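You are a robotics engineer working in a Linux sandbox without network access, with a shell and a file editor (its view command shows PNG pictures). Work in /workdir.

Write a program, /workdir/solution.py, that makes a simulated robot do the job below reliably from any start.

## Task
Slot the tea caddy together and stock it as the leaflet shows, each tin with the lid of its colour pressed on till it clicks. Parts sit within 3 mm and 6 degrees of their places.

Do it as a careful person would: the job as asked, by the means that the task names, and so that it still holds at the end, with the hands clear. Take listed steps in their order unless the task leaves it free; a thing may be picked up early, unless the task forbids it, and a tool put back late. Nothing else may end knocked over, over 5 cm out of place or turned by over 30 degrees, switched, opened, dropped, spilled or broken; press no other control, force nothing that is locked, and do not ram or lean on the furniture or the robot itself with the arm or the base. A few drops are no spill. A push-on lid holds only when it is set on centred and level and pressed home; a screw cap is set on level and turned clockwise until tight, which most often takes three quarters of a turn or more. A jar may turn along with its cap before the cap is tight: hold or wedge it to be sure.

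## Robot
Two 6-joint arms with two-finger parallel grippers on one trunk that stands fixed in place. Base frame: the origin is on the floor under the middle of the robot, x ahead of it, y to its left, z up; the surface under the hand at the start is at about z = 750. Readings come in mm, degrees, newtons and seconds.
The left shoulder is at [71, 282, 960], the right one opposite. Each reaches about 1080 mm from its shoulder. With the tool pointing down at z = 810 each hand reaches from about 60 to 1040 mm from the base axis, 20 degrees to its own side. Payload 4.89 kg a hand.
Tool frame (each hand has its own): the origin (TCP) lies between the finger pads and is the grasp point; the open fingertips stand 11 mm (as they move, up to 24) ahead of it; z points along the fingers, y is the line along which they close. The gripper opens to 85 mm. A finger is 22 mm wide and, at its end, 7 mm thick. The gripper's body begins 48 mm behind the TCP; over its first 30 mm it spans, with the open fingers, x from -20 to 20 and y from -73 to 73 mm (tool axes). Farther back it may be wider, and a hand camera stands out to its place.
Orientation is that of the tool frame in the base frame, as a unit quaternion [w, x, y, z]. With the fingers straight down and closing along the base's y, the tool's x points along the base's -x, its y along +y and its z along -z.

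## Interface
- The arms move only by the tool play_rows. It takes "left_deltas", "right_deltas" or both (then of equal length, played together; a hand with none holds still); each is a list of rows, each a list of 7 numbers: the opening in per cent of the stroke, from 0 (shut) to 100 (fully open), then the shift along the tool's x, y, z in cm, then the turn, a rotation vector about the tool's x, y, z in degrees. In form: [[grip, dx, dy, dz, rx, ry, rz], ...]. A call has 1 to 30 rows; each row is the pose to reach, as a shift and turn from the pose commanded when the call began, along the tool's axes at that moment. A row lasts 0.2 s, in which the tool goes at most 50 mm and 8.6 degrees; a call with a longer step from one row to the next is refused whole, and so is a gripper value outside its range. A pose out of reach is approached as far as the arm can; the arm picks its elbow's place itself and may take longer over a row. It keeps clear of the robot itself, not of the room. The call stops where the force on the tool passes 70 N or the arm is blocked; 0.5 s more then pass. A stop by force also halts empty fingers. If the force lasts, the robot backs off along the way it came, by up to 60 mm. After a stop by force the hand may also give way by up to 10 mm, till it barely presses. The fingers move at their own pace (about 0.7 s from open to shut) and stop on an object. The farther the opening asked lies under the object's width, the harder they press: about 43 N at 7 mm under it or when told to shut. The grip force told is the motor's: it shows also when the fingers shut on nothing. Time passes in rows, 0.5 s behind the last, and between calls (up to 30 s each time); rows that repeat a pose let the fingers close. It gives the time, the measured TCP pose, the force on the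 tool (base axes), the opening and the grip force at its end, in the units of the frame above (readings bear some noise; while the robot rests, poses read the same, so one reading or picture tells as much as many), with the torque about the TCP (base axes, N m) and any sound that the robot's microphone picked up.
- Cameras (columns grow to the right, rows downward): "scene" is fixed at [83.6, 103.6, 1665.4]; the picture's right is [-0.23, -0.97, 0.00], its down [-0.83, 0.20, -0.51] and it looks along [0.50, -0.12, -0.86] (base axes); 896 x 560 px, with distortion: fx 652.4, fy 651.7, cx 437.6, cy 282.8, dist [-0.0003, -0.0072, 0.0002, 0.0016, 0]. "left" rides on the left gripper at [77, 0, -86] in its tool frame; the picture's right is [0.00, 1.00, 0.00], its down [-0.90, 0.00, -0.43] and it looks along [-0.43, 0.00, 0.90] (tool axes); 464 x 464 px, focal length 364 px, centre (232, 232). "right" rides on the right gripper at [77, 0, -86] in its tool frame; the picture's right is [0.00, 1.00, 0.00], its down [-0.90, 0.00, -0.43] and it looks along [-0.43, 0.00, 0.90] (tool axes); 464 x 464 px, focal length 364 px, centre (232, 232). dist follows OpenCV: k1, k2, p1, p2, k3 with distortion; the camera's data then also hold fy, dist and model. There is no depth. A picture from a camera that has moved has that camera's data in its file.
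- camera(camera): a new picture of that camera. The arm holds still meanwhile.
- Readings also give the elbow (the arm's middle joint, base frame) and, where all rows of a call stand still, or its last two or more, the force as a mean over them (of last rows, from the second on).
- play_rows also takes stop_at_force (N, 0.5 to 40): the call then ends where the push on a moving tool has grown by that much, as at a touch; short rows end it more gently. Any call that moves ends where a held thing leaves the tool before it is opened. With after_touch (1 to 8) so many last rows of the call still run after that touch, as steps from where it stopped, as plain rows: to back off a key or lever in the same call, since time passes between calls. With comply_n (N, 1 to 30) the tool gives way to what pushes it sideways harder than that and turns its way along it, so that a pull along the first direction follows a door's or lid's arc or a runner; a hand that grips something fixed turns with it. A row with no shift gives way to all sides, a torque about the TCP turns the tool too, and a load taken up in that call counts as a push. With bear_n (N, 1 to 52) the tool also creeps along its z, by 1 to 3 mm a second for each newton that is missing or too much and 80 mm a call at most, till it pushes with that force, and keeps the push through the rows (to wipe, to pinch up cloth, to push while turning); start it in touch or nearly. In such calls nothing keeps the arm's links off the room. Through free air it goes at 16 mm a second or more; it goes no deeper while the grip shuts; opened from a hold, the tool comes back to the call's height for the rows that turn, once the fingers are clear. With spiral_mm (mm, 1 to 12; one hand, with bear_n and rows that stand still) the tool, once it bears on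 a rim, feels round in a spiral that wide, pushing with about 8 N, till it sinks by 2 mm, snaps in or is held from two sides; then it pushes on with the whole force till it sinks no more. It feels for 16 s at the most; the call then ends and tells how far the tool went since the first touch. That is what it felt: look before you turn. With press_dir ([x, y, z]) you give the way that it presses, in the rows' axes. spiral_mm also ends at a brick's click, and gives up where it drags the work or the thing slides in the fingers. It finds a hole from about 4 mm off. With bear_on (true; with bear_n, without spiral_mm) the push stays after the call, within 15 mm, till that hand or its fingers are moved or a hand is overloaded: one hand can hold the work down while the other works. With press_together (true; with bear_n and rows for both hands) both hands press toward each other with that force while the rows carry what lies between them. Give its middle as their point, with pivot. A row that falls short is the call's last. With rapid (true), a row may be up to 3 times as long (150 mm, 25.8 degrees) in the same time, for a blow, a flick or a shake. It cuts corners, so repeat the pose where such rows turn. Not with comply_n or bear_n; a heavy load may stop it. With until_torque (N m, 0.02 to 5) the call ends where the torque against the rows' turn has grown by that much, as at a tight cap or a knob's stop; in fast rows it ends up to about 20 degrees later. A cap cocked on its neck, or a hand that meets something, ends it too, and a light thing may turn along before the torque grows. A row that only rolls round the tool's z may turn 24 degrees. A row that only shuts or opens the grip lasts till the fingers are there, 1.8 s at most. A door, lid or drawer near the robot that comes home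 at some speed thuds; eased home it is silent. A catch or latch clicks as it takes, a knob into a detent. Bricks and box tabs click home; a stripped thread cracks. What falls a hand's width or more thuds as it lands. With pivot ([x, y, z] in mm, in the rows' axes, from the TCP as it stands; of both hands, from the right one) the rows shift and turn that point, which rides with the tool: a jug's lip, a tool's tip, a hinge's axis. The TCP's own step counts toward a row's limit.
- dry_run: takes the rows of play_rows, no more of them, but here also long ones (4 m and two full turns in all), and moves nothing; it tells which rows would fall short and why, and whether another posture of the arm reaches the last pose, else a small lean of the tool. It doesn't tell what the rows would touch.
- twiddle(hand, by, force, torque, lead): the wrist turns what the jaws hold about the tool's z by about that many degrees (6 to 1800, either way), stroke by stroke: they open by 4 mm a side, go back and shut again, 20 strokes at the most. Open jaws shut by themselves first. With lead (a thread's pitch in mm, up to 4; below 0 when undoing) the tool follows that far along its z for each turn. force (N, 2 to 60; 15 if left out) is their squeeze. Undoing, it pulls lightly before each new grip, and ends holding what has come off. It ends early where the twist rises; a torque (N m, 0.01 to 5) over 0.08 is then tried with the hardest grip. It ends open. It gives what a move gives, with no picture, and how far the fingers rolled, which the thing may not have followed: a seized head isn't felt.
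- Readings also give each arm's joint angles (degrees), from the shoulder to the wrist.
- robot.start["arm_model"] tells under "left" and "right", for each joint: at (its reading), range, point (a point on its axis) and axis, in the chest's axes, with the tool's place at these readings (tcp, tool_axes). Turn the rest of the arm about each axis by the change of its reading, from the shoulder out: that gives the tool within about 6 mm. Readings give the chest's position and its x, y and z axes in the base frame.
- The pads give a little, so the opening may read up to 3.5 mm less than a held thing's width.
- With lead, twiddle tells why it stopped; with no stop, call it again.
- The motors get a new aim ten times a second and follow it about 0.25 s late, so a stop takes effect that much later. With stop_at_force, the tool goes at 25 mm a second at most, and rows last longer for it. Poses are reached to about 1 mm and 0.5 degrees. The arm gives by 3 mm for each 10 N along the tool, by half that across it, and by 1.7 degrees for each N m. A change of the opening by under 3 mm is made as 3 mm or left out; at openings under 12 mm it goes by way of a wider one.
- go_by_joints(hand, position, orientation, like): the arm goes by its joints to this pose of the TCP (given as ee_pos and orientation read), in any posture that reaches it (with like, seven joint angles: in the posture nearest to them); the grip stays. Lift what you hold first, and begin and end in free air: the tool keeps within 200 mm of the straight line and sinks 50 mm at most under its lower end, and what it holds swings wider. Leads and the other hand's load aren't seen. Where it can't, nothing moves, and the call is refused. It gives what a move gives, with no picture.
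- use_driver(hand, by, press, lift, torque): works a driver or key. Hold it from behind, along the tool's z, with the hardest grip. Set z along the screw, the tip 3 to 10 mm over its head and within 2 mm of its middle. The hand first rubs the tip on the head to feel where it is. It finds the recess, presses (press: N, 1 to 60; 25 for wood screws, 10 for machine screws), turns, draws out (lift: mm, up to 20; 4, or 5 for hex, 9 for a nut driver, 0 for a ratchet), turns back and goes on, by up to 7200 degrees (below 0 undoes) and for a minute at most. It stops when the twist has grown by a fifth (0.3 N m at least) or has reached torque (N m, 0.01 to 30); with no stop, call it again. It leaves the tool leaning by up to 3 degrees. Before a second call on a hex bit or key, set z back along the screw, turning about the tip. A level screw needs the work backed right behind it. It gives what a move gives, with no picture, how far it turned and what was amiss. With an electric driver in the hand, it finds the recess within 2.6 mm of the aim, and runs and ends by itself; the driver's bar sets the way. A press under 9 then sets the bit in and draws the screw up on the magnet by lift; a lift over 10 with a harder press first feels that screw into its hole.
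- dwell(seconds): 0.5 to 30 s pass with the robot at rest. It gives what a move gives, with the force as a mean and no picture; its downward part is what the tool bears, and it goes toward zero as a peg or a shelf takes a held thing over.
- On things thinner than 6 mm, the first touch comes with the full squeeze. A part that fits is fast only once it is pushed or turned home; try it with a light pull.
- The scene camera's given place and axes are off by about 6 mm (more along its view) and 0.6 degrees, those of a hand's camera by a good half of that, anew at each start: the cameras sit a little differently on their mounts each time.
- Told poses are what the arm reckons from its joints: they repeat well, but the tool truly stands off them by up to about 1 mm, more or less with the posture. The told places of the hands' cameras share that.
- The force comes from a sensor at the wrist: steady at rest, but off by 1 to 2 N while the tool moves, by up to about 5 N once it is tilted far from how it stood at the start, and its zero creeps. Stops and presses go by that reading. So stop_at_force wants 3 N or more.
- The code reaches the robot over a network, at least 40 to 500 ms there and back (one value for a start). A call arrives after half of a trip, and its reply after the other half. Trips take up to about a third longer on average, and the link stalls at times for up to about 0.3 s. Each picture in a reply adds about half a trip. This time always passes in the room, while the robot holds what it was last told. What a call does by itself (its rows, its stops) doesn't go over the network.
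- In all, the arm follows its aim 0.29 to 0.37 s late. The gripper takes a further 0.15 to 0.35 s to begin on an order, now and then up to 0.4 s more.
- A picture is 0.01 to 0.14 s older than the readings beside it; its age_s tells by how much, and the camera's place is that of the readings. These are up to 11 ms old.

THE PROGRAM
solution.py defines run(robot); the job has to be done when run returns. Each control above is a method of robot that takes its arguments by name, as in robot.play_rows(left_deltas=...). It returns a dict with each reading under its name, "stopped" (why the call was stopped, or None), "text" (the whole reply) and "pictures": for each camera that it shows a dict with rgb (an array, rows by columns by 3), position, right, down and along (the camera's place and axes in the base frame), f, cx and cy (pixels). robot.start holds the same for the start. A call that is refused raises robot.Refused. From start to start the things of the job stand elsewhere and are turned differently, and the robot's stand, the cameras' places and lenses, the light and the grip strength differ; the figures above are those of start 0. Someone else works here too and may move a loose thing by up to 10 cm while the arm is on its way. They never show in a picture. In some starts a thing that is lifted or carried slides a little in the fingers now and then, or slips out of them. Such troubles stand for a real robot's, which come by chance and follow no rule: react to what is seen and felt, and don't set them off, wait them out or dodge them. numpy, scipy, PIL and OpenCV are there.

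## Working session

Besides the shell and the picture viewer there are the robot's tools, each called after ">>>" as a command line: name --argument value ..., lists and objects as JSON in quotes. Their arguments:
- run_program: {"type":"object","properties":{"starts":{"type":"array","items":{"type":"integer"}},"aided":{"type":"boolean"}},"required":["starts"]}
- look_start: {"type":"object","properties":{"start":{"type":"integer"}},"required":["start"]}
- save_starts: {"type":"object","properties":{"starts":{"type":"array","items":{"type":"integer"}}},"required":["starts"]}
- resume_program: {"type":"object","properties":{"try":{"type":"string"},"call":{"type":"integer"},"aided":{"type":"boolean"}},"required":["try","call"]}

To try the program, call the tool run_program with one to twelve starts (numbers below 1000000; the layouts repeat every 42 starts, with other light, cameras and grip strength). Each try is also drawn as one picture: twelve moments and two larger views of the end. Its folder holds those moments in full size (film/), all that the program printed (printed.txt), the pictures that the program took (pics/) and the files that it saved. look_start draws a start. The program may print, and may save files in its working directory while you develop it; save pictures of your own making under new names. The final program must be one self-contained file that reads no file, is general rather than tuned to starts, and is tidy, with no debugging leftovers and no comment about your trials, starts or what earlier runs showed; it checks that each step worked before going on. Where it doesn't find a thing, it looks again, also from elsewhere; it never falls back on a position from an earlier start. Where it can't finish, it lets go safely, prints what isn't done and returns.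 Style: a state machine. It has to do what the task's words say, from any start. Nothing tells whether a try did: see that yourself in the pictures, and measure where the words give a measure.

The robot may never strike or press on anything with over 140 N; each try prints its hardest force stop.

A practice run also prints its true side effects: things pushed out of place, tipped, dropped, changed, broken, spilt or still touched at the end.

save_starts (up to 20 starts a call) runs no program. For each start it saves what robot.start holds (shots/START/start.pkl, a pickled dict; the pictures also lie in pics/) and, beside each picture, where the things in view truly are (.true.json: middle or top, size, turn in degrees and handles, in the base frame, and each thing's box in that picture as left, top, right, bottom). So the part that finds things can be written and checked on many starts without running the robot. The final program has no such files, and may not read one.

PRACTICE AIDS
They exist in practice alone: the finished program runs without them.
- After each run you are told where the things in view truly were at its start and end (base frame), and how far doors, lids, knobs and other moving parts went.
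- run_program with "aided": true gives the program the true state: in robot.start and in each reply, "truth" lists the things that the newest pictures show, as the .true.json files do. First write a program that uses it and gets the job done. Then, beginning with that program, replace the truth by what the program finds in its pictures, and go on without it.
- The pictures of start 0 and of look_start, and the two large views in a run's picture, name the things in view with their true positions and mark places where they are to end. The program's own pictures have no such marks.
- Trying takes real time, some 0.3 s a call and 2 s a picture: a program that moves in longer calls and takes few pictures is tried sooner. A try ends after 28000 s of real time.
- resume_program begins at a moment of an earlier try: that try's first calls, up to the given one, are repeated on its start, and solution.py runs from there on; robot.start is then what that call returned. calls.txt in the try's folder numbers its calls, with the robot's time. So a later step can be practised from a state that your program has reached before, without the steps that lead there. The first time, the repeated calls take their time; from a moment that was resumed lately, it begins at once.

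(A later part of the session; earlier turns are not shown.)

```bash
cd /workdir && sed -n '/sight white name clip/,$p' runs/033_start101/log.txt | cut -c1-150 | head -230
```

```text
sight white name clip call 207 pic 59 t 469 
   fit white name clip 1 1.0 [2.5, 1.3]
   slot None
   slot 0.006
   plan left final 6.5 lean 1 open 22.0
   fit_level 1 0.85 [1.7, 0.3]
   fit white name clip 2 0.86 [2.5, 1.3]
   fit_held [0.7, -1.6, -1.8]
   feel 6 True 1.8 [-0.4, 0.5, 2.4]
   feel 25 True 1.2 [-0.1, -0.1, 1.8]
   fit_level 1 1.0 [2.1, 0.0]
   fit white name clip 1 1.0 [1.9, 0.4]
   fit_level 2 0.89 [2.3, 0.0]
   fit white name clip 2 0.89 [0.8, 0.1]
   error [2.3, 0.0, 0.0] False
sight white name clip call 227 pic 64 t 517 
   fit white name clip 1 1.0 [2.2, 0.7]
   slot None
   slot 0.009
   plan left final 5.2 lean 1 open 22.0
   fit_level 1 0.93 [1.4, 0.5]
   fit white name clip 2 0.89 [1.7, 1.3]
slide white name clip call 234 pic 66 t 536 
   feel 10 False 0.3 [0.1, 0.5, 0.4]
   fit_level 1 0.91 [0.4, 0.1]
   fit white name clip 1 1.0 [1.9, 0.3]
   error [0.4, 0.0, 0.1] True
sight brown name clip call 239 pic 67 t 546 
   fit brown name clip 1 0.95 [0.4, 0.4]
   slot None
   slot 0.012
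   plan right final 9.3 lean 0 open 22.0
   fit_level 1 0.88 [0.7, 0.2]
   fit brown name clip 2 0.89 [0.1, 0.2]
   fit_level 1 0.88 [0.6, 0.0]
   fit_held NONE
   follow base True [0.9, 0.1]
   feel 6 True 5.3 [-0.5, -0.8, 1.0]
   feel 25 True 5.1 [-0.5, -0.7, 1.5]
   fit_level 1 0.76 [0.9, 0.0]
   fit brown name clip 1 0.74 [3.3, 1.4]
   error [0.9, -0.0, 0.0] True
sight blue name clip call 260 pic 71 t 601 
   fit blue name clip 1 0.98 [0.3, 0.4]
   slot None
   slot 0.006
   plan left final 7.4 lean 0 open 22.0
   fit_level 1 0.69 [0.4, 0.5]
   fit blue name clip 2 0.78 [0.1, 0.2]
   fit_held [1.4, -0.7, -0.4]
   feel 6 True 1.1 [-0.4, 1.0, 2.1]
   feel 25 True 1.1 [-0.5, 1.2, 2.9]
   fit_level 1 0.99 [1.7, 0.1]
   fit blue name clip 1 0.88 [1.8, 7.2]
   fit_level 2 0.88 [1.8, 0.0]
   fit blue name clip 2 0.89 [0.5, 0.5]
   error [1.8, -0.0, 0.0] False
sight blue name clip call 283 pic 76 t 656 
   fit blue name clip 1 1.0 [1.9, 0.4]
   slot None
   slot 0.009
   plan left final 5.4 lean 0 open 22.0
   fit_level 1 0.87 [1.2, 0.3]
   fit blue name clip 2 0.83 [1.3, 1.2]
slide blue name clip call 290 pic 78 t 676 
   feel 10 False 0.1 [0.0, 0.5, 0.6]
   fit_level 1 0.99 [0.3, 0.1]
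   fit blue name clip 1 1.0 [1.2, 0.4]
   error [0.3, 0.0, 0.1] True
sight green tin call 295 pic 79 t 686 
   fit green tin 1 0.78 [0.7, 0.0]
   fit green tin 2 0.77 [1.2, 0.8]
   plan left final 7.6 lean 16 open 63.0
   fit_level 1 0.78 [0.2, 0.0]
   fit green tin 3 0.69 [0.9, 0.8]
   fit_held [-0.2, -0.1, -0.2]
   feel 6 True 0.3 [-0.5, -0.4, 1.0]
   fit_level 1 0.91 [2.4, 0.0]
   fit green tin 1 0.91 [2.1, 0.1]
   fit_level 2 0.76 [2.2, 0.0]
   fit green tin 2 0.79 [2.0, 0.1]
   error [2.2, 0.0, 0.0] False
sight green tin call 316 pic 85 t 732 
   fit green tin 1 0.88 [0.3, 0.0]
   plan left final 4.5 lean 0 open 63.0
   fit_level 1 0.99 [0.3, 0.0]
   fit green tin 2 0.89 [0.3, 0.0]
slide green tin call 322 pic 87 t 744 
   feel 10 False -0.2 [-0.8, 0.0, 1.2]
   fit_level 1 0.85 [2.2, 0.0]
   fit green tin 1 0.82 [2.1, 0.1]
   fit_level 2 0.79 [2.3, 0.0]
   fit green tin 2 0.78 [2.2, 0.1]
   error [2.3, -0.0, 0.0] False
sight green tin call 329 pic 89 t 755 
   fit green tin 1 0.95 [2.6, 1.0]
   plan left final 4.8 lean 1 open 63.0
   fit_level 1 0.77 [0.6, 0.0]
   fit green tin 2 0.94 [2.6, 1.0]
slide green tin call 335 pic 91 t 768 
   feel 10 False -0.1 [-0.3, -0.1, 1.1]
   fit_level 1 0.85 [1.9, 0.0]
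   fit green tin 1 0.89 [1.4, 0.1]
   error [1.9, 0.0, 0.0] True
sight red tin call 340 pic 92 t 774 
   fit red tin 1 0.96 [0.2, 0.0]
   plan left final 6.7 lean 0 open 59.0
   fit_level 1 1.0 [0.3, 0.0]
   fit red tin 2 0.97 [0.2, 0.0]
   fit_held [-1.3, -0.1, -0.0]
   feel 6 True 0.5 [-0.6, 0.4, 0.7]
   fit_level 1 0.89 [2.5, 0.0]
   fit red tin 1 0.85 [1.7, 0.1]
   fit_level 2 0.86 [2.6, 0.0]
   fit red tin 2 0.83 [1.7, 0.1]
   error [2.6, 0.0, 0.0] False
sight red tin call 358 pic 97 t 814 
   fit red tin 1 0.91 [2.0, 0.6]
   plan left final 9.3 lean 1 open 59.0
   fit_level 1 0.9 [0.8, 0.0]
   fit red tin 2 0.86 [2.0, 0.6]
slide red tin call 364 pic 99 t 828 
   feel 10 False 0.4 [-0.3, 0.1, 0.4]
   fit_level 1 0.89 [1.5, 0.0]
   fit red tin 1 0.87 [1.8, 0.1]
   error [1.5, 0.0, 0.0] True
sight yellow tin call 369 pic 100 t 835 
   fit yellow tin 1 0.91 [0.4, 0.0]
   plan left final 10.0 lean 28 open 63.0
   fit_level 1 0.87 [0.2, 0.0]
   fit yellow tin 2 0.88 [0.1, 0.0]
   fit_held [-0.4, -0.7, -0.4]
   feel 6 True 0.5 [0.0, 0.4, 1.4]
   fit_level 1 0.74 [2.7, 0.0]
   fit yellow tin 1 0.74 [2.4, 0.1]
   fit_level 2 0.7 [3.0, 0.0]
   fit yellow tin 2 0.7 [2.7, 0.1]
   error [3.0, 0.0, 0.0] False
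sight yellow tin call 387 pic 105 t 874 
   fit yellow tin 1 0.77 [2.0, 0.1]
   fit yellow tin 2 0.71 [0.1, 0.1]
   plan left final 8.5 lean 0 open 59.0
   fit_level 1 0.98 [0.3, 0.0]
   fit yellow tin 3 0.79 [0.2, 0.0]
slide yellow tin call 395 pic 108 t 892 
   feel 10 False 0.6 [-0.2, 0.1, 0.2]
   fit_level 1 0.88 [1.6, 0.0]
   fit yellow tin 1 0.91 [0.9, 0.1]
   error [1.6, -0.0, 0.0] True
sight green lid call 400 pic 109 t 899 
   fit green lid 1 0.88 [0.8, 0.0]
   busy None
   busy 0.7
   plan left final 10.6 lean 28 open 65.6
   fit_level 1 0.79 [0.2, 0.0]
   fit green lid 2 0.8 [0.1, 0.0]
   fit_held [-0.2, -0.9, 0.1]
   fit_level 1 0.87 [0.3, 0.0]
   feel 6 True 5.7 [0.1, 0.2, -0.8]
   STOP 413 None []
   heard 414 snap
   feel 6 True -0.5 [0.2, -0.1, -0.1]
   feel 22 True -1.9 [0.1, -0.4, -0.9]
   fit_level 1 0.86 [3.8, 0.0]
   fit green lid 1 0.91 [2.9, 0.6]
   fit_level 2 0.8 [3.7, 0.0]
   fit green lid 2 0.84 [1.5, 0.9]
   error [3.7, 0.0, 0.0] False
sight green lid call 423 pic 114 t 960 
   fit green lid 1 0.86 [1.6, 0.5]
   busy None
   busy 0.6
   plan left final 7.2 lean 0 open 65.6
   fit_level 1 0.78 [0.5, 0.0]
   fit green lid 2 0.82 [0.4, 1.0]
slide green lid call 429 pic 116 t 974 
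   feel 10 False 1.4 [-0.1, -0.2, 0.2]
   fit_level 1 0.84 [1.2, 0.0]
   fit green lid 1 0.86 [0.9, 0.9]
   error [1.2, 0.0, 0.0] True
sight red lid call 434 pic 117 t 981 
   fit red lid 1 0.92 [0.5, 0.0]
   busy None
   busy 1.0
   plan left final 9.0 lean 15 open 65.6
   fit_level 1 0.93 [0.5, 0.0]
   fit red lid 2 0.87 [0.3, 0.0]
   fit_held [-1.3, 1.3, 2.1]
   fit_level 1 0.8 [0.3, 0.0]
   feel 6 True 5.4 [0.0, 0.5, 0.2]
   STOP 447 stopped in row 2 (left hand): it sank and bears again, or is held from two sides; the commanded pose is now the measured one []
   heard 447 snap
   feel 6 True -0.3 [0.1, 0.4, 0.7]
   feel 22 False -5.1 [-2.7, 0.4, 17.0]
   fit_level 1 0.83 [3.1, 0.0]
   fit red lid 1 0.77 [2.3, 0.6]
   fit_level 2 0.88 [3.0, 0.0]
   fit red lid 2 0.86 [0.8, 0.5]
   error [3.0, 0.0, 0.0] False
sight red lid call 455 pic 122 t 1026 
   fit red lid 1 0.96 [0.2, 0.2]
   busy None
   busy 0.8
   plan left final 11.7 lean 15 open 65.6
   fit_level 1 0.9 [0.5, 0.0]
   fit red lid 2 0.88 [0.4, 0.4]
slide red lid call 461 pic 124 t 1043 
   feel 10 False 0.0 [-0.7, 0.5, -0.2]
   fit_level 1 0.78 [0.5, 0.0]
   fit red lid 1 0.8 [1.6, 1.1]
   error [0.5, 0.0, 0.0] True
sight yellow lid call 466 pic 125 t 1050 
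   fit yellow lid 1 1.0 [1.3, 1.4]
   busy None
   busy 0.6
   plan right final 13.6 lean 22 open 65.6
   fit_level 1 0.92 [0.3, 0.0]
   fit yellow lid 2 0.97 [0.3, 0.7]
   fit_level 1 0.94 [0.1, 0.0]
   fit_held [-0.3, 1.3, 0.6]
   fit_level 1 0.95 [0.6, 0.0]
   feel 6 True 1.3 [-0.7, 0.0, 1.3]
   heard 488 snap
   feel 22 False -0.5 [-2.8, 0.9, 20.7]
   fit_level 1 0.91 [2.4, 0.0]
   fit yellow lid 1 0.94 [1.2, 1.4]
   fit_level 2 0.82 [2.3, 0.0]
   fit yellow lid 2 0.89 [1.1, 1.0]
   error [2.3, -0.0, 0.0] False
sight yellow lid call 494 pic 130 t 1109 
```

View /workdir/runs/033_start101/film.png

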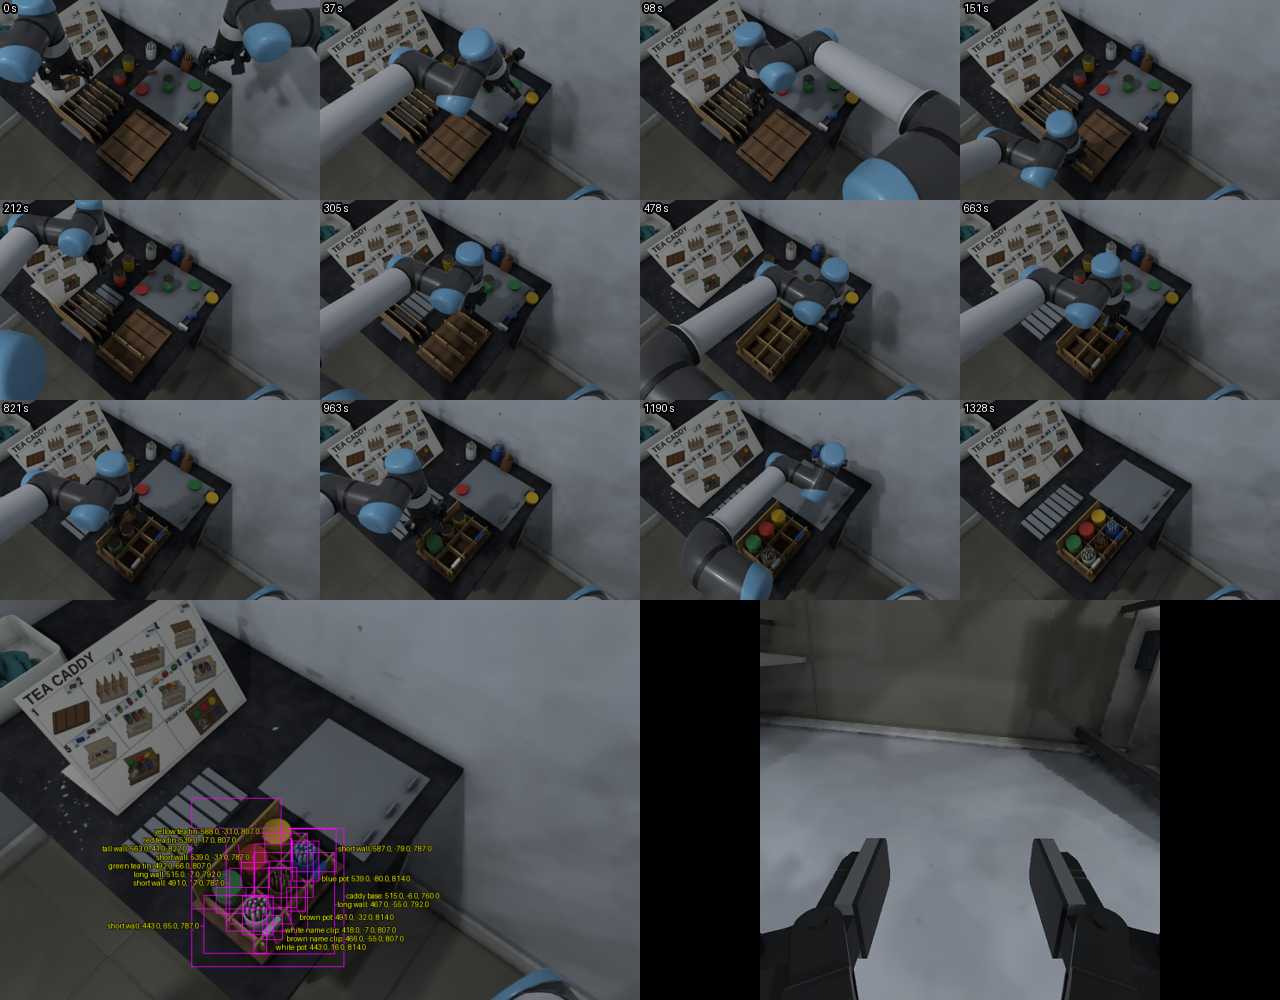

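>>> run_program --starts '[106,107,108,109,110,111,112,113,114,115,128,129]'

```text
start 106: the program ran to its end; ended at 1186 s after 484 calls; force stops 0; side effects: none; picture: runs/034_start106/film.png
truly, at the start (base frame, mm): caddy base middle [544.0, -50.0, 760.0], turned -45.0 degrees; short wall middle [714.0, 120.0, 785.0], turned 45.0 degrees; short wall middle [738.0, 96.0, 785.0], turned 45.0 degrees; short wall middle [762.0, 72.0, 785.0], turned 45.0 degrees; short wall middle [786.0, 48.0, 785.0], turned 45.0 degrees; long wall middle [690.0, 144.0, 780.0], turned 45.0 degrees; long wall middle [666.0, 168.0, 780.0], turned 45.0 degrees; tall wall middle [642.0, 192.0, 810.0], turned 45.0 degrees; green tea tin middle [795.0, -209.0, 793.0], turned -45.0 degrees; red tea tin middle [710.0, -51.0, 787.0], turned 122.0 degrees; yellow tea tin middle [900.0, 52.0, 787.0], turned -22.0 degrees; white pot middle [959.0, -223.0, 800.0], turned 164.0 degrees; white name clip middle [657.0, -210.0, 766.0], turned 19.0 degrees; brown pot middle [733.0, -139.0, 800.0], turned 90.0 degrees; brown name clip middle [791.0, -459.0, 760.0], turned 29.0 degrees; blue pot middle [845.0, -149.0, 800.0], turned -11.0 degrees
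truly, at the end (base frame, mm): caddy base middle [545.0, -49.0, 760.0], turned -45.0 degrees; short wall middle [617.0, -122.0, 787.0], turned 45.0 degrees; short wall middle [569.0, -73.0, 787.0], turned 45.0 degrees; short wall middle [521.0, -25.0, 787.0], turned 45.0 degrees; short wall middle [474.0, 23.0, 787.0], turned 45.0 degrees; long wall middle [497.0, -97.0, 792.0], turned -45.0 degrees; long wall middle [545.0, -50.0, 792.0], turned 135.0 degrees; tall wall middle [594.0, -1.0, 823.0], turned 135.0 degrees; green tea tin middle [524.0, 25.0, 807.0], turned -105.0 degrees; red tea tin middle [570.0, -25.0, 807.0], turned 121.0 degrees; yellow tea tin middle [618.0, -74.0, 807.0], turned 23.0 degrees; white pot middle [474.0, -25.0, 814.0], turned -151.0 degrees; white name clip middle [450.0, -49.0, 807.0], turned 135.0 degrees; brown pot middle [521.0, -74.0, 814.0], turned 135.0 degrees; brown name clip middle [498.0, -97.0, 807.0], turned 135.0 degrees; blue pot middle [569.0, -122.0, 814.0], turned 34.0 degrees
The caddy is put together and stocked.
484 calls replan@300

start 107: the program ran to its end; ended at 1014 s after 471 calls; force stops 0; side effects: none; picture: runs/034_start107/film.png
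truly, at the start (base frame, mm): caddy base middle [532.0, 40.0, 760.0], turned -40.0 degrees; short wall middle [714.0, 191.0, 785.0], turned 45.0 degrees; short wall middle [738.0, 167.0, 785.0], turned 45.0 degrees; short wall middle [762.0, 143.0, 785.0], turned 45.0 degrees; short wall middle [786.0, 119.0, 785.0], turned 45.0 degrees; long wall middle [690.0, 215.0, 780.0], turned 45.0 degrees; long wall middle [666.0, 239.0, 780.0], turned 45.0 degrees; tall wall middle [642.0, 263.0, 810.0], turned 45.0 degrees; green tea tin middle [795.0, -138.0, 793.0], turned -45.0 degrees; red tea tin middle [811.0, -228.0, 793.0], turned -123.0 degrees; yellow tea tin middle [990.0, -2.0, 787.0], turned -100.0 degrees; white pot middle [921.0, -95.0, 800.0], turned -167.0 degrees; white name clip middle [547.0, -156.0, 760.0], turned 140.0 degrees; brown pot middle [899.0, 88.0, 794.0], turned -134.0 degrees; brown name clip middle [640.0, -250.0, 755.0], turned 132.0 degrees; blue pot middle [781.0, -15.0, 800.0], turned 172.0 degrees
truly, at the end (base frame, mm): caddy base middle [532.0, 40.0, 760.0], turned -39.0 degrees; short wall middle [611.0, -25.0, 787.0], turned 51.0 degrees; short wall middle [558.0, 19.0, 787.0], turned 51.0 degrees; short wall middle [506.0, 62.0, 787.0], turned 51.0 degrees; short wall middle [453.0, 105.0, 787.0], turned 50.0 degrees; long wall middle [489.0, -12.0, 792.0], turned -39.0 degrees; long wall middle [532.0, 40.0, 792.0], turned -40.0 degrees; tall wall middle [576.0, 92.0, 822.0], turned -40.0 degrees; green tea tin middle [502.0, 110.0, 807.0], turned 5.0 degrees; red tea tin middle [555.0, 66.0, 807.0], turned 2.0 degrees; yellow tea tin middle [607.0, 23.0, 807.0], turned -5.0 degrees; white pot middle [458.0, 57.0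, 814.0], turned -131.0 degrees; white name clip middle [437.0, 31.0, 807.0], turned 140.0 degrees; brown pot middle [510.0, 14.0, 814.0], turned -84.0 degrees; brown name clip middle [489.0, -13.0, 807.0], turned 140.0 degrees; blue pot middle [563.0, -29.0, 814.0], turned -167.0 degrees
The caddy is put together and stocked.
471 calls

start 108: the program ran to its end; ended at 1117 s after 452 calls; force stops 0; side effects: none; picture: runs/034_start108/film.png
truly, at the start (base frame, mm): caddy base middle [445.0, 24.0, 760.0], turned -47.0 degrees; short wall middle [643.0, 191.0, 785.0], turned 45.0 degrees; short wall middle [668.0, 167.0, 785.0], turned 45.0 degrees; short wall middle [692.0, 143.0, 785.0], turned 45.0 degrees; short wall middle [716.0, 119.0, 785.0], turned 45.0 degrees; long wall middle [619.0, 215.0, 780.0], turned 45.0 degrees; long wall middle [595.0, 239.0, 780.0], turned 45.0 degrees; tall wall middle [571.0, 263.0, 810.0], turned 45.0 degrees; green tea tin middle [713.0, -132.0, 793.0], turned -45.0 degrees; red tea tin middle [925.0, -25.0, 787.0], turned 63.0 degrees; yellow tea tin middle [848.0, 83.0, 787.0], turned -46.0 degrees; white pot middle [948.0, -131.0, 794.0], turned 123.0 degrees; white name clip middle [704.0, -270.0, 766.0], turned -119.0 degrees; brown pot middle [668.0, -32.0, 800.0], turned 131.0 degrees; brown name clip middle [831.0, -64.0, 764.0], turned -150.0 degrees; blue pot middle [768.0, 21.0, 794.0], turned 129.0 degrees
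truly, at the end (base frame, mm): caddy base middle [444.0, 23.0, 760.0], turned -48.0 degrees; short wall middle [513.0, -52.0, 787.0], turned 42.0 degrees; short wall middle [467.0, -2.0, 787.0], turned 42.0 degrees; short wall middle [421.0, 48.0, 787.0], turned 42.0 degrees; short wall middle [375.0, 98.0, 787.0], turned 42.0 degrees; long wall middle [394.0, -23.0, 792.0], turned 132.0 degrees; long wall middle [444.0, 23.0, 792.0], turned 132.0 degrees; tall wall middle [495.0, 69.0, 822.0], turned 132.0 degrees; green tea tin middle [423.0, 96.0, 807.0], turned -48.0 degrees; red tea tin middle [470.0, 45.0, 807.0], turned 135.0 degrees; yellow tea tin middle [516.0, -5.0, 807.0], turned -78.0 degrees; white pot middle [373.0, 49.0, 814.0], turned -180.0 degrees; white name clip middle [348.0, 28.0, 807.0], turned -48.0 degrees; brown pot middle [420.0, -1.0, 814.0], turned 173.0 degrees; brown name clip middle [395.0, -23.0, 807.0], turned -48.0 degrees; blue pot middle [466.0, -51.0, 814.0], turned 127.0 degrees
The caddy is put together and stocked.
452 calls

start 109: the program ran to its end; ended at 1137 s after 474 calls; force stops 0; side effects: none; picture: runs/034_start109/film.png
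truly, at the start (base frame, mm): caddy base middle [491.0, -47.0, 760.0], turned -43.0 degrees; short wall middle [643.0, 120.0, 785.0], turned 45.0 degrees; short wall middle [668.0, 96.0, 785.0], turned 45.0 degrees; short wall middle [692.0, 72.0, 785.0], turned 45.0 degrees; short wall middle [716.0, 48.0, 785.0], turned 45.0 degrees; long wall middle [619.0, 144.0, 780.0], turned 45.0 degrees; long wall middle [595.0, 168.0, 780.0], turned 45.0 degrees; tall wall middle [571.0, 192.0, 810.0], turned 45.0 degrees; green tea tin middle [725.0, -209.0, 793.0], turned -45.0 degrees; red tea tin middle [832.0, 44.0, 787.0], turned -26.0 degrees; yellow tea tin middle [589.0, -332.0, 791.0], turned -91.0 degrees; white pot middle [871.0, -57.0, 794.0], turned 28.0 degrees; white name clip middle [709.0, -281.0, 766.0], turned -74.0 degrees; brown pot middle [951.0, -183.0, 794.0], turned -6.0 degrees; brown name clip middle [459.0, -216.0, 760.0], turned 46.0 degrees; blue pot middle [842.0, -196.0, 800.0], turned 29.0 degrees
truly, at the end (base frame, mm): caddy base middle [490.0, -48.0, 760.0], turned -43.0 degrees; short wall middle [565.0, -117.0, 787.0], turned 47.0 degrees; short wall middle [516.0, -71.0, 787.0], turned 47.0 degrees; short wall middle [466.0, -25.0, 787.0], turned 47.0 degrees; short wall middle [416.0, 21.0, 787.0], turned 47.0 degrees; long wall middle [445.0, -98.0, 792.0], turned 137.0 degrees; long wall middle [491.0, -49.0, 792.0], turned -43.0 degrees; tall wall middle [537.0, 1.0, 822.0], turned -43.0 degrees; green tea tin middle [464.0, 24.0, 807.0], turned -15.0 degrees; red tea tin middle [514.0, -24.0, 807.0], turned -9.0 degrees; yellow tea tin middle [564.0, -69.0, 807.0], turned -74.0 degrees; white pot middle [418.0, -27.0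, 814.0], turned 90.0 degrees; white name clip middle [396.0, -52.0, 807.0], turned -43.0 degrees; brown pot middle [468.0, -74.0, 814.0], turned 115.0 degrees; brown name clip middle [444.0, -98.0, 807.0], turned 137.0 degrees; blue pot middle [517.0, -121.0, 814.0], turned -14.0 degrees
The caddy is put together and stocked.
474 calls

start 110: the program ran to its end; ended at 1140 s after 505 calls; force stops 0; side effects: none; picture: runs/034_start110/film.png
truly, at the start (base frame, mm): caddy base middle [514.0, 161.0, 760.0], turned -42.0 degrees; short wall middle [714.0, 332.0, 785.0], turned 45.0 degrees; short wall middle [738.0, 308.0, 785.0], turned 45.0 degrees; short wall middle [762.0, 284.0, 785.0], turned 45.0 degrees; short wall middle [786.0, 260.0, 785.0], turned 45.0 degrees; long wall middle [690.0, 356.0, 780.0], turned 45.0 degrees; long wall middle [666.0, 380.0, 780.0], turned 45.0 degrees; tall wall middle [642.0, 404.0, 810.0], turned 45.0 degrees; green tea tin middle [795.0, 4.0, 793.0], turned -45.0 degrees; red tea tin middle [893.0, -79.0, 793.0], turned 138.0 degrees; yellow tea tin middle [860.0, -146.0, 790.0], turned 136.0 degrees; white pot middle [986.0, 8.0, 798.0], turned 171.0 degrees; white name clip middle [784.0, -213.0, 764.0], turned -67.0 degrees; brown pot middle [907.0, 266.0, 794.0], turned -149.0 degrees; brown name clip middle [721.0, -199.0, 755.0], turned 172.0 degrees; blue pot middle [796.0, 124.0, 800.0], turned -45.0 degrees
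truly, at the end (base frame, mm): caddy base middle [514.0, 159.0, 760.0], turned -41.0 degrees; short wall middle [590.0, 91.0, 787.0], turned 49.0 degrees; short wall middle [539.0, 137.0, 787.0], turned 49.0 degrees; short wall middle [489.0, 182.0, 787.0], turned 49.0 degrees; short wall middle [438.0, 227.0, 787.0], turned 49.0 degrees; long wall middle [469.0, 108.0, 792.0], turned -42.0 degrees; long wall middle [514.0, 159.0, 792.0], turned -42.0 degrees; tall wall middle [559.0, 210.0, 822.0], turned -42.0 degrees; green tea tin middle [486.0, 229.0, 807.0], turned -49.0 degrees; red tea tin middle [538.0, 184.0, 807.0], turned -99.0 degrees; yellow tea tin middle [588.0, 139.0, 807.0], turned -102.0 degrees; white pot middle [441.0, 178.0, 814.0], turned -125.0 degrees; white name clip middle [419.0, 153.0, 807.0], turned -42.0 degrees; brown pot middle [491.0, 134.0, 814.0], turned -175.0 degrees; brown name clip middle [469.0, 108.0, 807.0], turned 138.0 degrees; blue pot middle [543.0, 88.0, 814.0], turned -42.0 degrees
The caddy is put together and stocked.
505 calls recover@302 recover@343 replan@354 recover@383 survey@387

start 111: the program ran to its end; ended at 935 s after 460 calls; force stops 0; side effects: none; picture: runs/034_start111/film.png
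truly, at the start (base frame, mm): caddy base middle [500.0, 136.0, 760.0], turned -49.0 degrees; short wall middle [679.0, 297.0, 785.0], turned 45.0 degrees; short wall middle [703.0, 273.0, 785.0], turned 45.0 degrees; short wall middle [727.0, 249.0, 785.0], turned 45.0 degrees; short wall middle [751.0, 225.0, 785.0], turned 45.0 degrees; long wall middle [655.0, 321.0, 780.0], turned 45.0 degrees; long wall middle [631.0, 345.0, 780.0], turned 45.0 degrees; tall wall middle [607.0, 369.0, 810.0], turned 45.0 degrees; green tea tin middle [760.0, -32.0, 793.0], turned -45.0 degrees; red tea tin middle [872.0, -163.0, 787.0], turned -114.0 degrees; yellow tea tin middle [700.0, 28.0, 793.0], turned -45.0 degrees; white pot middle [942.0, 122.0, 794.0], turned 47.0 degrees; white name clip middle [945.0, -94.0, 760.0], turned 173.0 degrees; brown pot middle [890.0, 181.0, 794.0], turned -109.0 degrees; brown name clip middle [781.0, 163.0, 760.0], turned 159.0 degrees; blue pot middle [861.0, -25.0, 800.0], turned -65.0 degrees
truly, at the end (base frame, mm): caddy base middle [501.0, 136.0, 760.0], turned -49.0 degrees; short wall middle [569.0, 59.0, 787.0], turned 41.0 degrees; short wall middle [524.0, 111.0, 787.0], turned 41.0 degrees; short wall middle [480.0, 162.0, 787.0], turned 41.0 degrees; short wall middle [435.0, 214.0, 787.0], turned 41.0 degrees; long wall middle [451.0, 92.0, 792.0], turned 131.0 degrees; long wall middle [502.0, 136.0, 792.0], turned 131.0 degrees; tall wall middle [554.0, 181.0, 822.0], turned 131.0 degrees; green tea tin middle [483.0, 210.0, 807.0], turned -51.0 degrees; red tea tin middle [528.0, 158.0, 807.0], turned -28.0 degrees; yellow tea tin middle [573.0, 108.0, 807.0], turned -79.0 degrees; white pot middle [432.0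, 165.0, 814.0], turned 88.0 degrees; white name clip middle [407.0, 143.0, 807.0], turned 131.0 degrees; brown pot middle [477.0, 114.0, 814.0], turned -143.0 degrees; brown name clip middle [451.0, 92.0, 807.0], turned 131.0 degrees; blue pot middle [521.0, 62.0, 814.0], turned -69.0 degrees
The caddy is put together and stocked.
460 calls

start 112: the program ran to its end; ended at 1069 s after 500 calls; force stops 0; side effects: none; picture: runs/034_start112/film.png
truly, at the start (base frame, mm): caddy base middle [474.0, -50.0, 760.0], turned -45.0 degrees; short wall middle [643.0, 120.0, 785.0], turned 45.0 degrees; short wall middle [668.0, 96.0, 785.0], turned 45.0 degrees; short wall middle [692.0, 72.0, 785.0], turned 45.0 degrees; short wall middle [716.0, 48.0, 785.0], turned 45.0 degrees; long wall middle [619.0, 144.0, 780.0], turned 45.0 degrees; long wall middle [595.0, 168.0, 780.0], turned 45.0 degrees; tall wall middle [571.0, 192.0, 810.0], turned 45.0 degrees; green tea tin middle [716.0, -206.0, 793.0], turned -48.0 degrees; red tea tin middle [840.0, -304.0, 787.0], turned -103.0 degrees; yellow tea tin middle [769.0, -113.0, 793.0], turned -67.0 degrees; white pot middle [824.0, 24.0, 794.0], turned -153.0 degrees; white name clip middle [583.0, -335.0, 764.0], turned -147.0 degrees; brown pot middle [843.0, -169.0, 800.0], turned 40.0 degrees; brown name clip middle [527.0, -281.0, 755.0], turned -90.0 degrees; blue pot middle [749.0, -25.0, 797.0], turned 65.0 degrees
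truly, at the end (base frame, mm): caddy base middle [473.0, -50.0, 760.0], turned -45.0 degrees; short wall middle [546.0, -122.0, 787.0], turned 45.0 degrees; short wall middle [498.0, -74.0, 787.0], turned 45.0 degrees; short wall middle [449.0, -27.0, 787.0], turned 45.0 degrees; short wall middle [401.0, 21.0, 787.0], turned 45.0 degrees; long wall middle [426.0, -99.0, 792.0], turned 135.0 degrees; long wall middle [474.0, -51.0, 792.0], turned 135.0 degrees; tall wall middle [522.0, -2.0, 822.0], turned 136.0 degrees; green tea tin middle [449.0, 21.0, 807.0], turned -18.0 degrees; red tea tin middle [498.0, -26.0, 807.0], turned 20.0 degrees; yellow tea tin middle [546.0, -75.0, 807.0], turned -21.0 degrees; white pot middle [401.0, -27.0, 814.0], turned -148.0 degrees; white name clip middle [377.0, -51.0, 807.0], turned 136.0 degrees; brown pot middle [449.0, -74.0, 814.0], turned -5.0 degrees; brown name clip middle [427.0, -100.0, 807.0], turned -44.0 degrees; blue pot middle [498.0, -123.0, 814.0], turned 20.0 degrees
The caddy is put together and stocked.
500 calls recover@59 recover@351 survey@355

start 113: the program ran to its end; ended at 1024 s after 461 calls; force stops 0; side effects: none; picture: runs/034_start113/film.png
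truly, at the start (base frame, mm): caddy base middle [510.0, -8.0, 760.0], turned -41.0 degrees; short wall middle [683.0, 164.0, 785.0], turned 43.0 degrees; short wall middle [706.0, 138.0, 785.0], turned 43.0 degrees; short wall middle [729.0, 113.0, 785.0], turned 43.0 degrees; short wall middle [752.0, 88.0, 785.0], turned 43.0 degrees; long wall middle [660.0, 189.0, 780.0], turned 43.0 degrees; long wall middle [637.0, 214.0, 780.0], turned 43.0 degrees; tall wall middle [614.0, 239.0, 810.0], turned 43.0 degrees; green tea tin middle [745.0, -169.0, 793.0], turned -45.0 degrees; red tea tin middle [770.0, -408.0, 787.0], turned 82.0 degrees; yellow tea tin middle [924.0, 4.0, 787.0], turned 94.0 degrees; white pot middle [815.0, 34.0, 794.0], turned -175.0 degrees; white name clip middle [690.0, -375.0, 760.0], turned 131.0 degrees; brown pot middle [965.0, -94.0, 794.0], turned 77.0 degrees; brown name clip middle [581.0, -214.0, 770.0], turned -45.0 degrees; blue pot middle [842.0, -181.0, 800.0], turned -8.0 degrees
truly, at the end (base frame, mm): caddy base middle [511.0, -7.0, 760.0], turned -41.0 degrees; short wall middle [588.0, -74.0, 787.0], turned 49.0 degrees; short wall middle [536.0, -29.0, 787.0], turned 49.0 degrees; short wall middle [485.0, 15.0, 787.0], turned 49.0 degrees; short wall middle [434.0, 60.0, 787.0], turned 49.0 degrees; long wall middle [465.0, -58.0, 792.0], turned -41.0 degrees; long wall middle [510.0, -7.0, 792.0], turned -41.0 degrees; tall wall middle [556.0, 44.0, 823.0], turned -41.0 degrees; green tea tin middle [482.0, 63.0, 807.0], turned -11.0 degrees; red tea tin middle [534.0, 18.0, 807.0], turned -154.0 degrees; yellow tea tin middle [585.0, -27.0, 807.0], turned 173.0 degrees; white pot middle [437.0, 12.0,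 814.0], turned 173.0 degrees; white name clip middle [415.0, -13.0, 808.0], turned 139.0 degrees; brown pot middle [488.0, -34.0, 814.0], turned -162.0 degrees; brown name clip middle [466.0, -59.0, 808.0], turned -41.0 degrees; blue pot middle [540.0, -78.0, 814.0], turned 116.0 degrees
The caddy is put together and stocked.
461 calls recover@198 recover@343

start 114: the program ran to its end; ended at 987 s after 477 calls; force stops 0; side effects: none; picture: runs/034_start114/film.png
truly, at the start (base frame, mm): caddy base middle [445.0, 92.0, 760.0], turned -49.0 degrees; short wall middle [637.0, 258.0, 785.0], turned 40.0 degrees; short wall middle [659.0, 232.0, 785.0], turned 40.0 degrees; short wall middle [681.0, 206.0, 785.0], turned 40.0 degrees; short wall middle [703.0, 180.0, 785.0], turned 40.0 degrees; long wall middle [614.0, 284.0, 780.0], turned 40.0 degrees; long wall middle [592.0, 310.0, 780.0], turned 40.0 degrees; tall wall middle [570.0, 336.0, 810.0], turned 40.0 degrees; green tea tin middle [725.0, -67.0, 793.0], turned -45.0 degrees; red tea tin middle [929.0, 66.0, 787.0], turned -130.0 degrees; yellow tea tin middle [536.0, -148.0, 790.0], turned -55.0 degrees; white pot middle [585.0, -55.0, 800.0], turned 125.0 degrees; white name clip middle [754.0, -143.0, 766.0], turned -116.0 degrees; brown pot middle [836.0, 167.0, 794.0], turned 60.0 degrees; brown name clip middle [602.0, -214.0, 760.0], turned -97.0 degrees; blue pot middle [760.0, 85.0, 798.0], turned -148.0 degrees
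truly, at the end (base frame, mm): caddy base middle [446.0, 93.0, 760.0], turned -49.0 degrees; short wall middle [514.0, 17.0, 787.0], turned 42.0 degrees; short wall middle [469.0, 68.0, 787.0], turned 42.0 degrees; short wall middle [424.0, 119.0, 787.0], turned 42.0 degrees; short wall middle [379.0, 170.0, 787.0], turned 42.0 degrees; long wall middle [396.0, 48.0, 792.0], turned -48.0 degrees; long wall middle [447.0, 93.0, 792.0], turned -49.0 degrees; tall wall middle [498.0, 138.0, 822.0], turned -49.0 degrees; green tea tin middle [426.0, 167.0, 807.0], turned -49.0 degrees; red tea tin middle [472.0, 116.0, 807.0], turned 45.0 degrees; yellow tea tin middle [517.0, 65.0, 807.0], turned -58.0 degrees; white pot middle [376.0, 122.0, 814.0], turned 105.0 degrees; white name clip middle [351.0, 98.0, 807.0], turned -49.0 degrees; brown pot middle [421.0, 71.0, 814.0], turned 86.0 degrees; brown name clip middle [396.0, 48.0, 807.0], turned -49.0 degrees; blue pot middle [466.0, 19.0, 814.0], turned -121.0 degrees
The caddy is put together and stocked.
477 calls recover@98 recover@280 survey@283

start 115: the program ran to its end; ended at 869 s after 439 calls; force stops 0; side effects: none; picture: runs/034_start115/film.png
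truly, at the start (base frame, mm): caddy base middle [439.0, 135.0, 760.0], turned -41.0 degrees; short wall middle [608.0, 296.0, 785.0], turned 40.0 degrees; short wall middle [629.0, 269.0, 785.0], turned 40.0 degrees; short wall middle [651.0, 243.0, 785.0], turned 40.0 degrees; short wall middle [673.0, 217.0, 785.0], turned 40.0 degrees; long wall middle [586.0, 322.0, 780.0], turned 40.0 degrees; long wall middle [564.0, 348.0, 780.0], turned 40.0 degrees; tall wall middle [542.0, 374.0, 810.0], turned 40.0 degrees; green tea tin middle [689.0, -32.0, 793.0], turned -45.0 degrees; red tea tin middle [888.0, 136.0, 787.0], turned 63.0 degrees; yellow tea tin middle [762.0, 195.0, 787.0], turned -46.0 degrees; white pot middle [750.0, -100.0, 800.0], turned 143.0 degrees; white name clip middle [693.0, -233.0, 764.0], turned -65.0 degrees; brown pot middle [682.0, 84.0, 800.0], turned -79.0 degrees; brown name clip middle [649.0, -256.0, 760.0], turned -47.0 degrees; blue pot middle [803.0, -47.0, 800.0], turned -158.0 degrees
truly, at the end (base frame, mm): caddy base middle [439.0, 135.0, 760.0], turned -41.0 degrees; short wall middle [517.0, 68.0, 787.0], turned 49.0 degrees; short wall middle [465.0, 113.0, 787.0], turned 49.0 degrees; short wall middle [414.0, 157.0, 787.0], turned 49.0 degrees; short wall middle [362.0, 202.0, 787.0], turned 49.0 degrees; long wall middle [395.0, 84.0, 792.0], turned -41.0 degrees; long wall middle [439.0, 135.0, 792.0], turned -41.0 degrees; tall wall middle [485.0, 187.0, 822.0], turned -41.0 degrees; red tea tin middle [462.0, 162.0, 807.0], turned 67.0 degrees; yellow tea tin middle [514.0, 116.0, 807.0], turned -42.0 degrees; white pot middle [366.0, 154.0, 814.0], turned 132.0 degrees; white name clip middle [344.0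, 128.0, 807.0], turned -41.0 degrees; brown pot middle [418.0, 109.0, 814.0], turned -45.0 degrees; brown name clip middle [395.0, 83.0, 807.0], turned -41.0 degrees; blue pot middle [468.0, 64.0, 814.0], turned -124.0 degrees; blue name clip middle [447.0, 39.0, 807.0], turned -41.0 degrees
The caddy is put together and stocked.
439 calls recover@274 survey@278

start 128: the program ran to its end; ended at 885 s after 407 calls; force stops 0; side effects: none; picture: runs/034_start128/film.png
truly, at the start (base frame, mm): caddy base middle [448.0, 216.0, 760.0], turned -45.0 degrees; short wall middle [608.0, 368.0, 785.0], turned 45.0 degrees; short wall middle [632.0, 344.0, 785.0], turned 45.0 degrees; short wall middle [656.0, 320.0, 785.0], turned 45.0 degrees; short wall middle [680.0, 296.0, 785.0], turned 45.0 degrees; long wall middle [584.0, 392.0, 780.0], turned 45.0 degrees; long wall middle [560.0, 416.0, 780.0], turned 45.0 degrees; tall wall middle [536.0, 440.0, 810.0], turned 45.0 degrees; green tea tin middle [689.0, 39.0, 793.0], turned -45.0 degrees; red tea tin middle [797.0, 25.0, 793.0], turned 161.0 degrees; yellow tea tin middle [900.0, 226.0, 787.0], turned 110.0 degrees; white pot middle [707.0, -191.0, 794.0], turned 109.0 degrees; white name clip middle [556.0, -35.0, 766.0], turned 158.0 degrees; brown pot middle [721.0, 128.0, 800.0], turned 120.0 degrees; brown name clip middle [572.0, -116.0, 760.0], turned 140.0 degrees; blue pot middle [694.0, -64.0, 800.0], turned 48.0 degrees
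truly, at the end (base frame, mm): caddy base middle [449.0, 216.0, 760.0], turned -45.0 degrees; short wall middle [521.0, 143.0, 787.0], turned 45.0 degrees; short wall middle [473.0, 192.0, 787.0], turned 45.0 degrees; short wall middle [425.0, 240.0, 787.0], turned 45.0 degrees; short wall middle [377.0, 289.0, 787.0], turned 45.0 degrees; long wall middle [401.0, 168.0, 792.0], turned 135.0 degrees; long wall middle [449.0, 216.0, 792.0], turned 135.0 degrees; tall wall middle [498.0, 264.0, 822.0], turned 135.0 degrees; green tea tin middle [425.0, 287.0, 807.0], turned -44.0 degrees; red tea tin middle [473.0, 239.0, 807.0], turned 161.0 degrees; yellow tea tin middle [521.0, 191.0, 807.0], turned 110.0 degrees; white pot middle [377.0, 240.0, 814.0], turned 168.0 degrees; white name clip middle [353.0, 217.0, 807.0], turned 135.0 degrees; brown pot middle [424.0, 192.0, 814.0], turned 90.0 degrees; brown name clip middle [400.0, 169.0, 807.0], turned 134.0 degrees; blue pot middle [473.0, 144.0, 814.0], turned 47.0 degrees
The caddy is put together and stocked.
407 calls recover@79

start 129: the program ran to its end; ended at 1170 s after 518 calls; force stops 0; side effects: none; picture: runs/034_start129/film.png
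truly, at the start (base frame, mm): caddy base middle [480.0, 70.0, 760.0], turned -37.0 degrees; short wall middle [679.0, 226.0, 785.0], turned 45.0 degrees; short wall middle [703.0, 202.0, 785.0], turned 45.0 degrees; short wall middle [727.0, 178.0, 785.0], turned 45.0 degrees; short wall middle [751.0, 154.0, 785.0], turned 45.0 degrees; long wall middle [655.0, 250.0, 780.0], turned 45.0 degrees; long wall middle [631.0, 274.0, 780.0], turned 45.0 degrees; tall wall middle [607.0, 298.0, 810.0], turned 45.0 degrees; green tea tin middle [752.0, -93.0, 793.0], turned -47.0 degrees; red tea tin middle [803.0, -292.0, 787.0], turned 27.0 degrees; yellow tea tin middle [912.0, -192.0, 787.0], turned -140.0 degrees; white pot middle [617.0, -72.0, 800.0], turned -133.0 degrees; white name clip middle [638.0, -250.0, 758.0], turned -10.0 degrees; brown pot middle [816.0, 92.0, 794.0], turned -70.0 degrees; brown name clip middle [715.0, -26.0, 766.0], turned -33.0 degrees; blue pot middle [776.0, -17.0, 800.0], turned 44.0 degrees
truly, at the end (base frame, mm): caddy base middle [480.0, 70.0, 760.0], turned -37.0 degrees; short wall middle [562.0, 8.0, 787.0], turned 53.0 degrees; short wall middle [507.0, 49.0, 787.0], turned 53.0 degrees; short wall middle [453.0, 90.0, 787.0], turned 53.0 degrees; short wall middle [399.0, 131.0, 787.0], turned 53.0 degrees; long wall middle [440.0, 15.0, 792.0], turned 143.0 degrees; long wall middle [480.0, 69.0, 792.0], turned 143.0 degrees; tall wall middle [521.0, 123.0, 822.0], turned -37.0 degrees; green tea tin middle [448.0, 136.0, 807.0], turned -54.0 degrees; red tea tin middle [502.0, 95.0, 807.0], turned 155.0 degrees; yellow tea tin middle [556.0, 57.0, 807.0], turned -178.0 degrees; white pot middle [406.0, 83.0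, 814.0], turned -155.0 degrees; white name clip middle [385.0, 55.0, 807.0], turned -37.0 degrees; brown pot middle [461.0, 41.0, 814.0], turned -47.0 degrees; brown name clip middle [440.0, 15.0, 807.0], turned -37.0 degrees; blue pot middle [515.0, 1.0, 814.0], turned 36.0 degrees
The caddy is put together and stocked.
518 calls recover@155 recover@268 survey@272
```

```bash
cd /workdir; python dev/sum.py 34; ls runs/034_start106/film runs/034_start106/pics | head -30; sed -n '/sight green lid/,/sight red lid/p' runs/034_start106/log.txt | cut -c1-150
```

```text
034_start106 worst 1.6 stopovers 2: relocate base [2.3, 0.1]; replan@300 green tin
034_start107 worst 1.7 stopovers 2: white name clip off 1.8,0.0,0.1
034_start108 worst 1.4 stopovers 1: white name clip off 2.3,0.0,0.0
034_start109 worst 1.3 stopovers 2: blue name clip off 2.6,0.0,0.0
034_start110 worst 1.5 stopovers 3: recover@302 green tin slipped; recover@343 yellow tin slipped; replan@354 yellow tin; yellow tin off 5.8,0.0,0.0; recover@383 green lid is no longer where it was; survey@387 green lid?; [0.91 , 0]
034_start111 worst 1.7 stopovers 4: 
034_start112 worst 1.6 stopovers 2: recover@59 short wall slipped; recover@351 fingers missed green lid; survey@355 green lid?; [0.98 , 0]; red lid off 2.4,0.0,0.0
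034_start113 worst 1.6 stopovers 1: long wall 185 stopped in row 2 (left hand): it sank and bears again, or is held from two sid; recover@198 tall wall slipped; recover@343 green lid slipped
034_start114 worst 1.6 stopovers 3: recover@98 short wall slipped; recover@280 red tin slipped; survey@283 red tin?; [0.92  90]; red lid off 2.0,0.0,0.0
034_start115 worst 1.1 stopovers 2: recover@274 fingers missed green tin; survey@278 green tin?; [0.86 , 0]
034_start128 worst 1.1 stopovers 1: recover@79 short wall slipped
034_start129 worst 1.4 stopovers 6: recover@155 tall wall slipped; recover@268 fingers missed brown name clip; survey@272 brown name clip?; [0.77 , 0]
runs/034_start106/film:
00_0s.png
01_38s.png
02_79s.png
03_134s.png
04_192s.png
05_269s.png
06_377s.png
07_531s.png
08_737s.png
09_867s.png
10_1020s.png
11_1186s.png

runs/034_start106/pics:
000_left.json
000_left.png
000_right.json
000_right.png
000_scene.json
000_scene.png
001_scene.json
001_scene.png
003_left.json
003_left.png
006_left.json
006_left.png
010_left.json
010_left.png
012_left.json
sight green lid call 344 pic 89 t 818 
   fit green lid 1 0.89 [0.3, 0.0]
   busy None
   busy 1.0
   plan right final 13.8 lean 28 open 65.6
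   fit_level 1 0.98 [0.7, 0.0]
   fit green lid 2 0.9 [0.2, 1.1]
   fit_level 1 0.93 [0.1, 0.0]
   fit_held [-0.6, 0.1, 0.3]
   fit_level 1 0.86 [1.8, 0.0]
   feel 6 True 0.6 [-1.3, 1.2, -0.4]
   heard 362 snap
   feel 22 False -1.5 [-2.1, -0.1, 18.6]
   fit_level 1 0.9 [1.6, 0.0]
   fit green lid 1 0.95 [2.4, 0.3]
   error [1.6, 0.0, 0.0] True
sight red lid call 366 pic 93 t 873 
```

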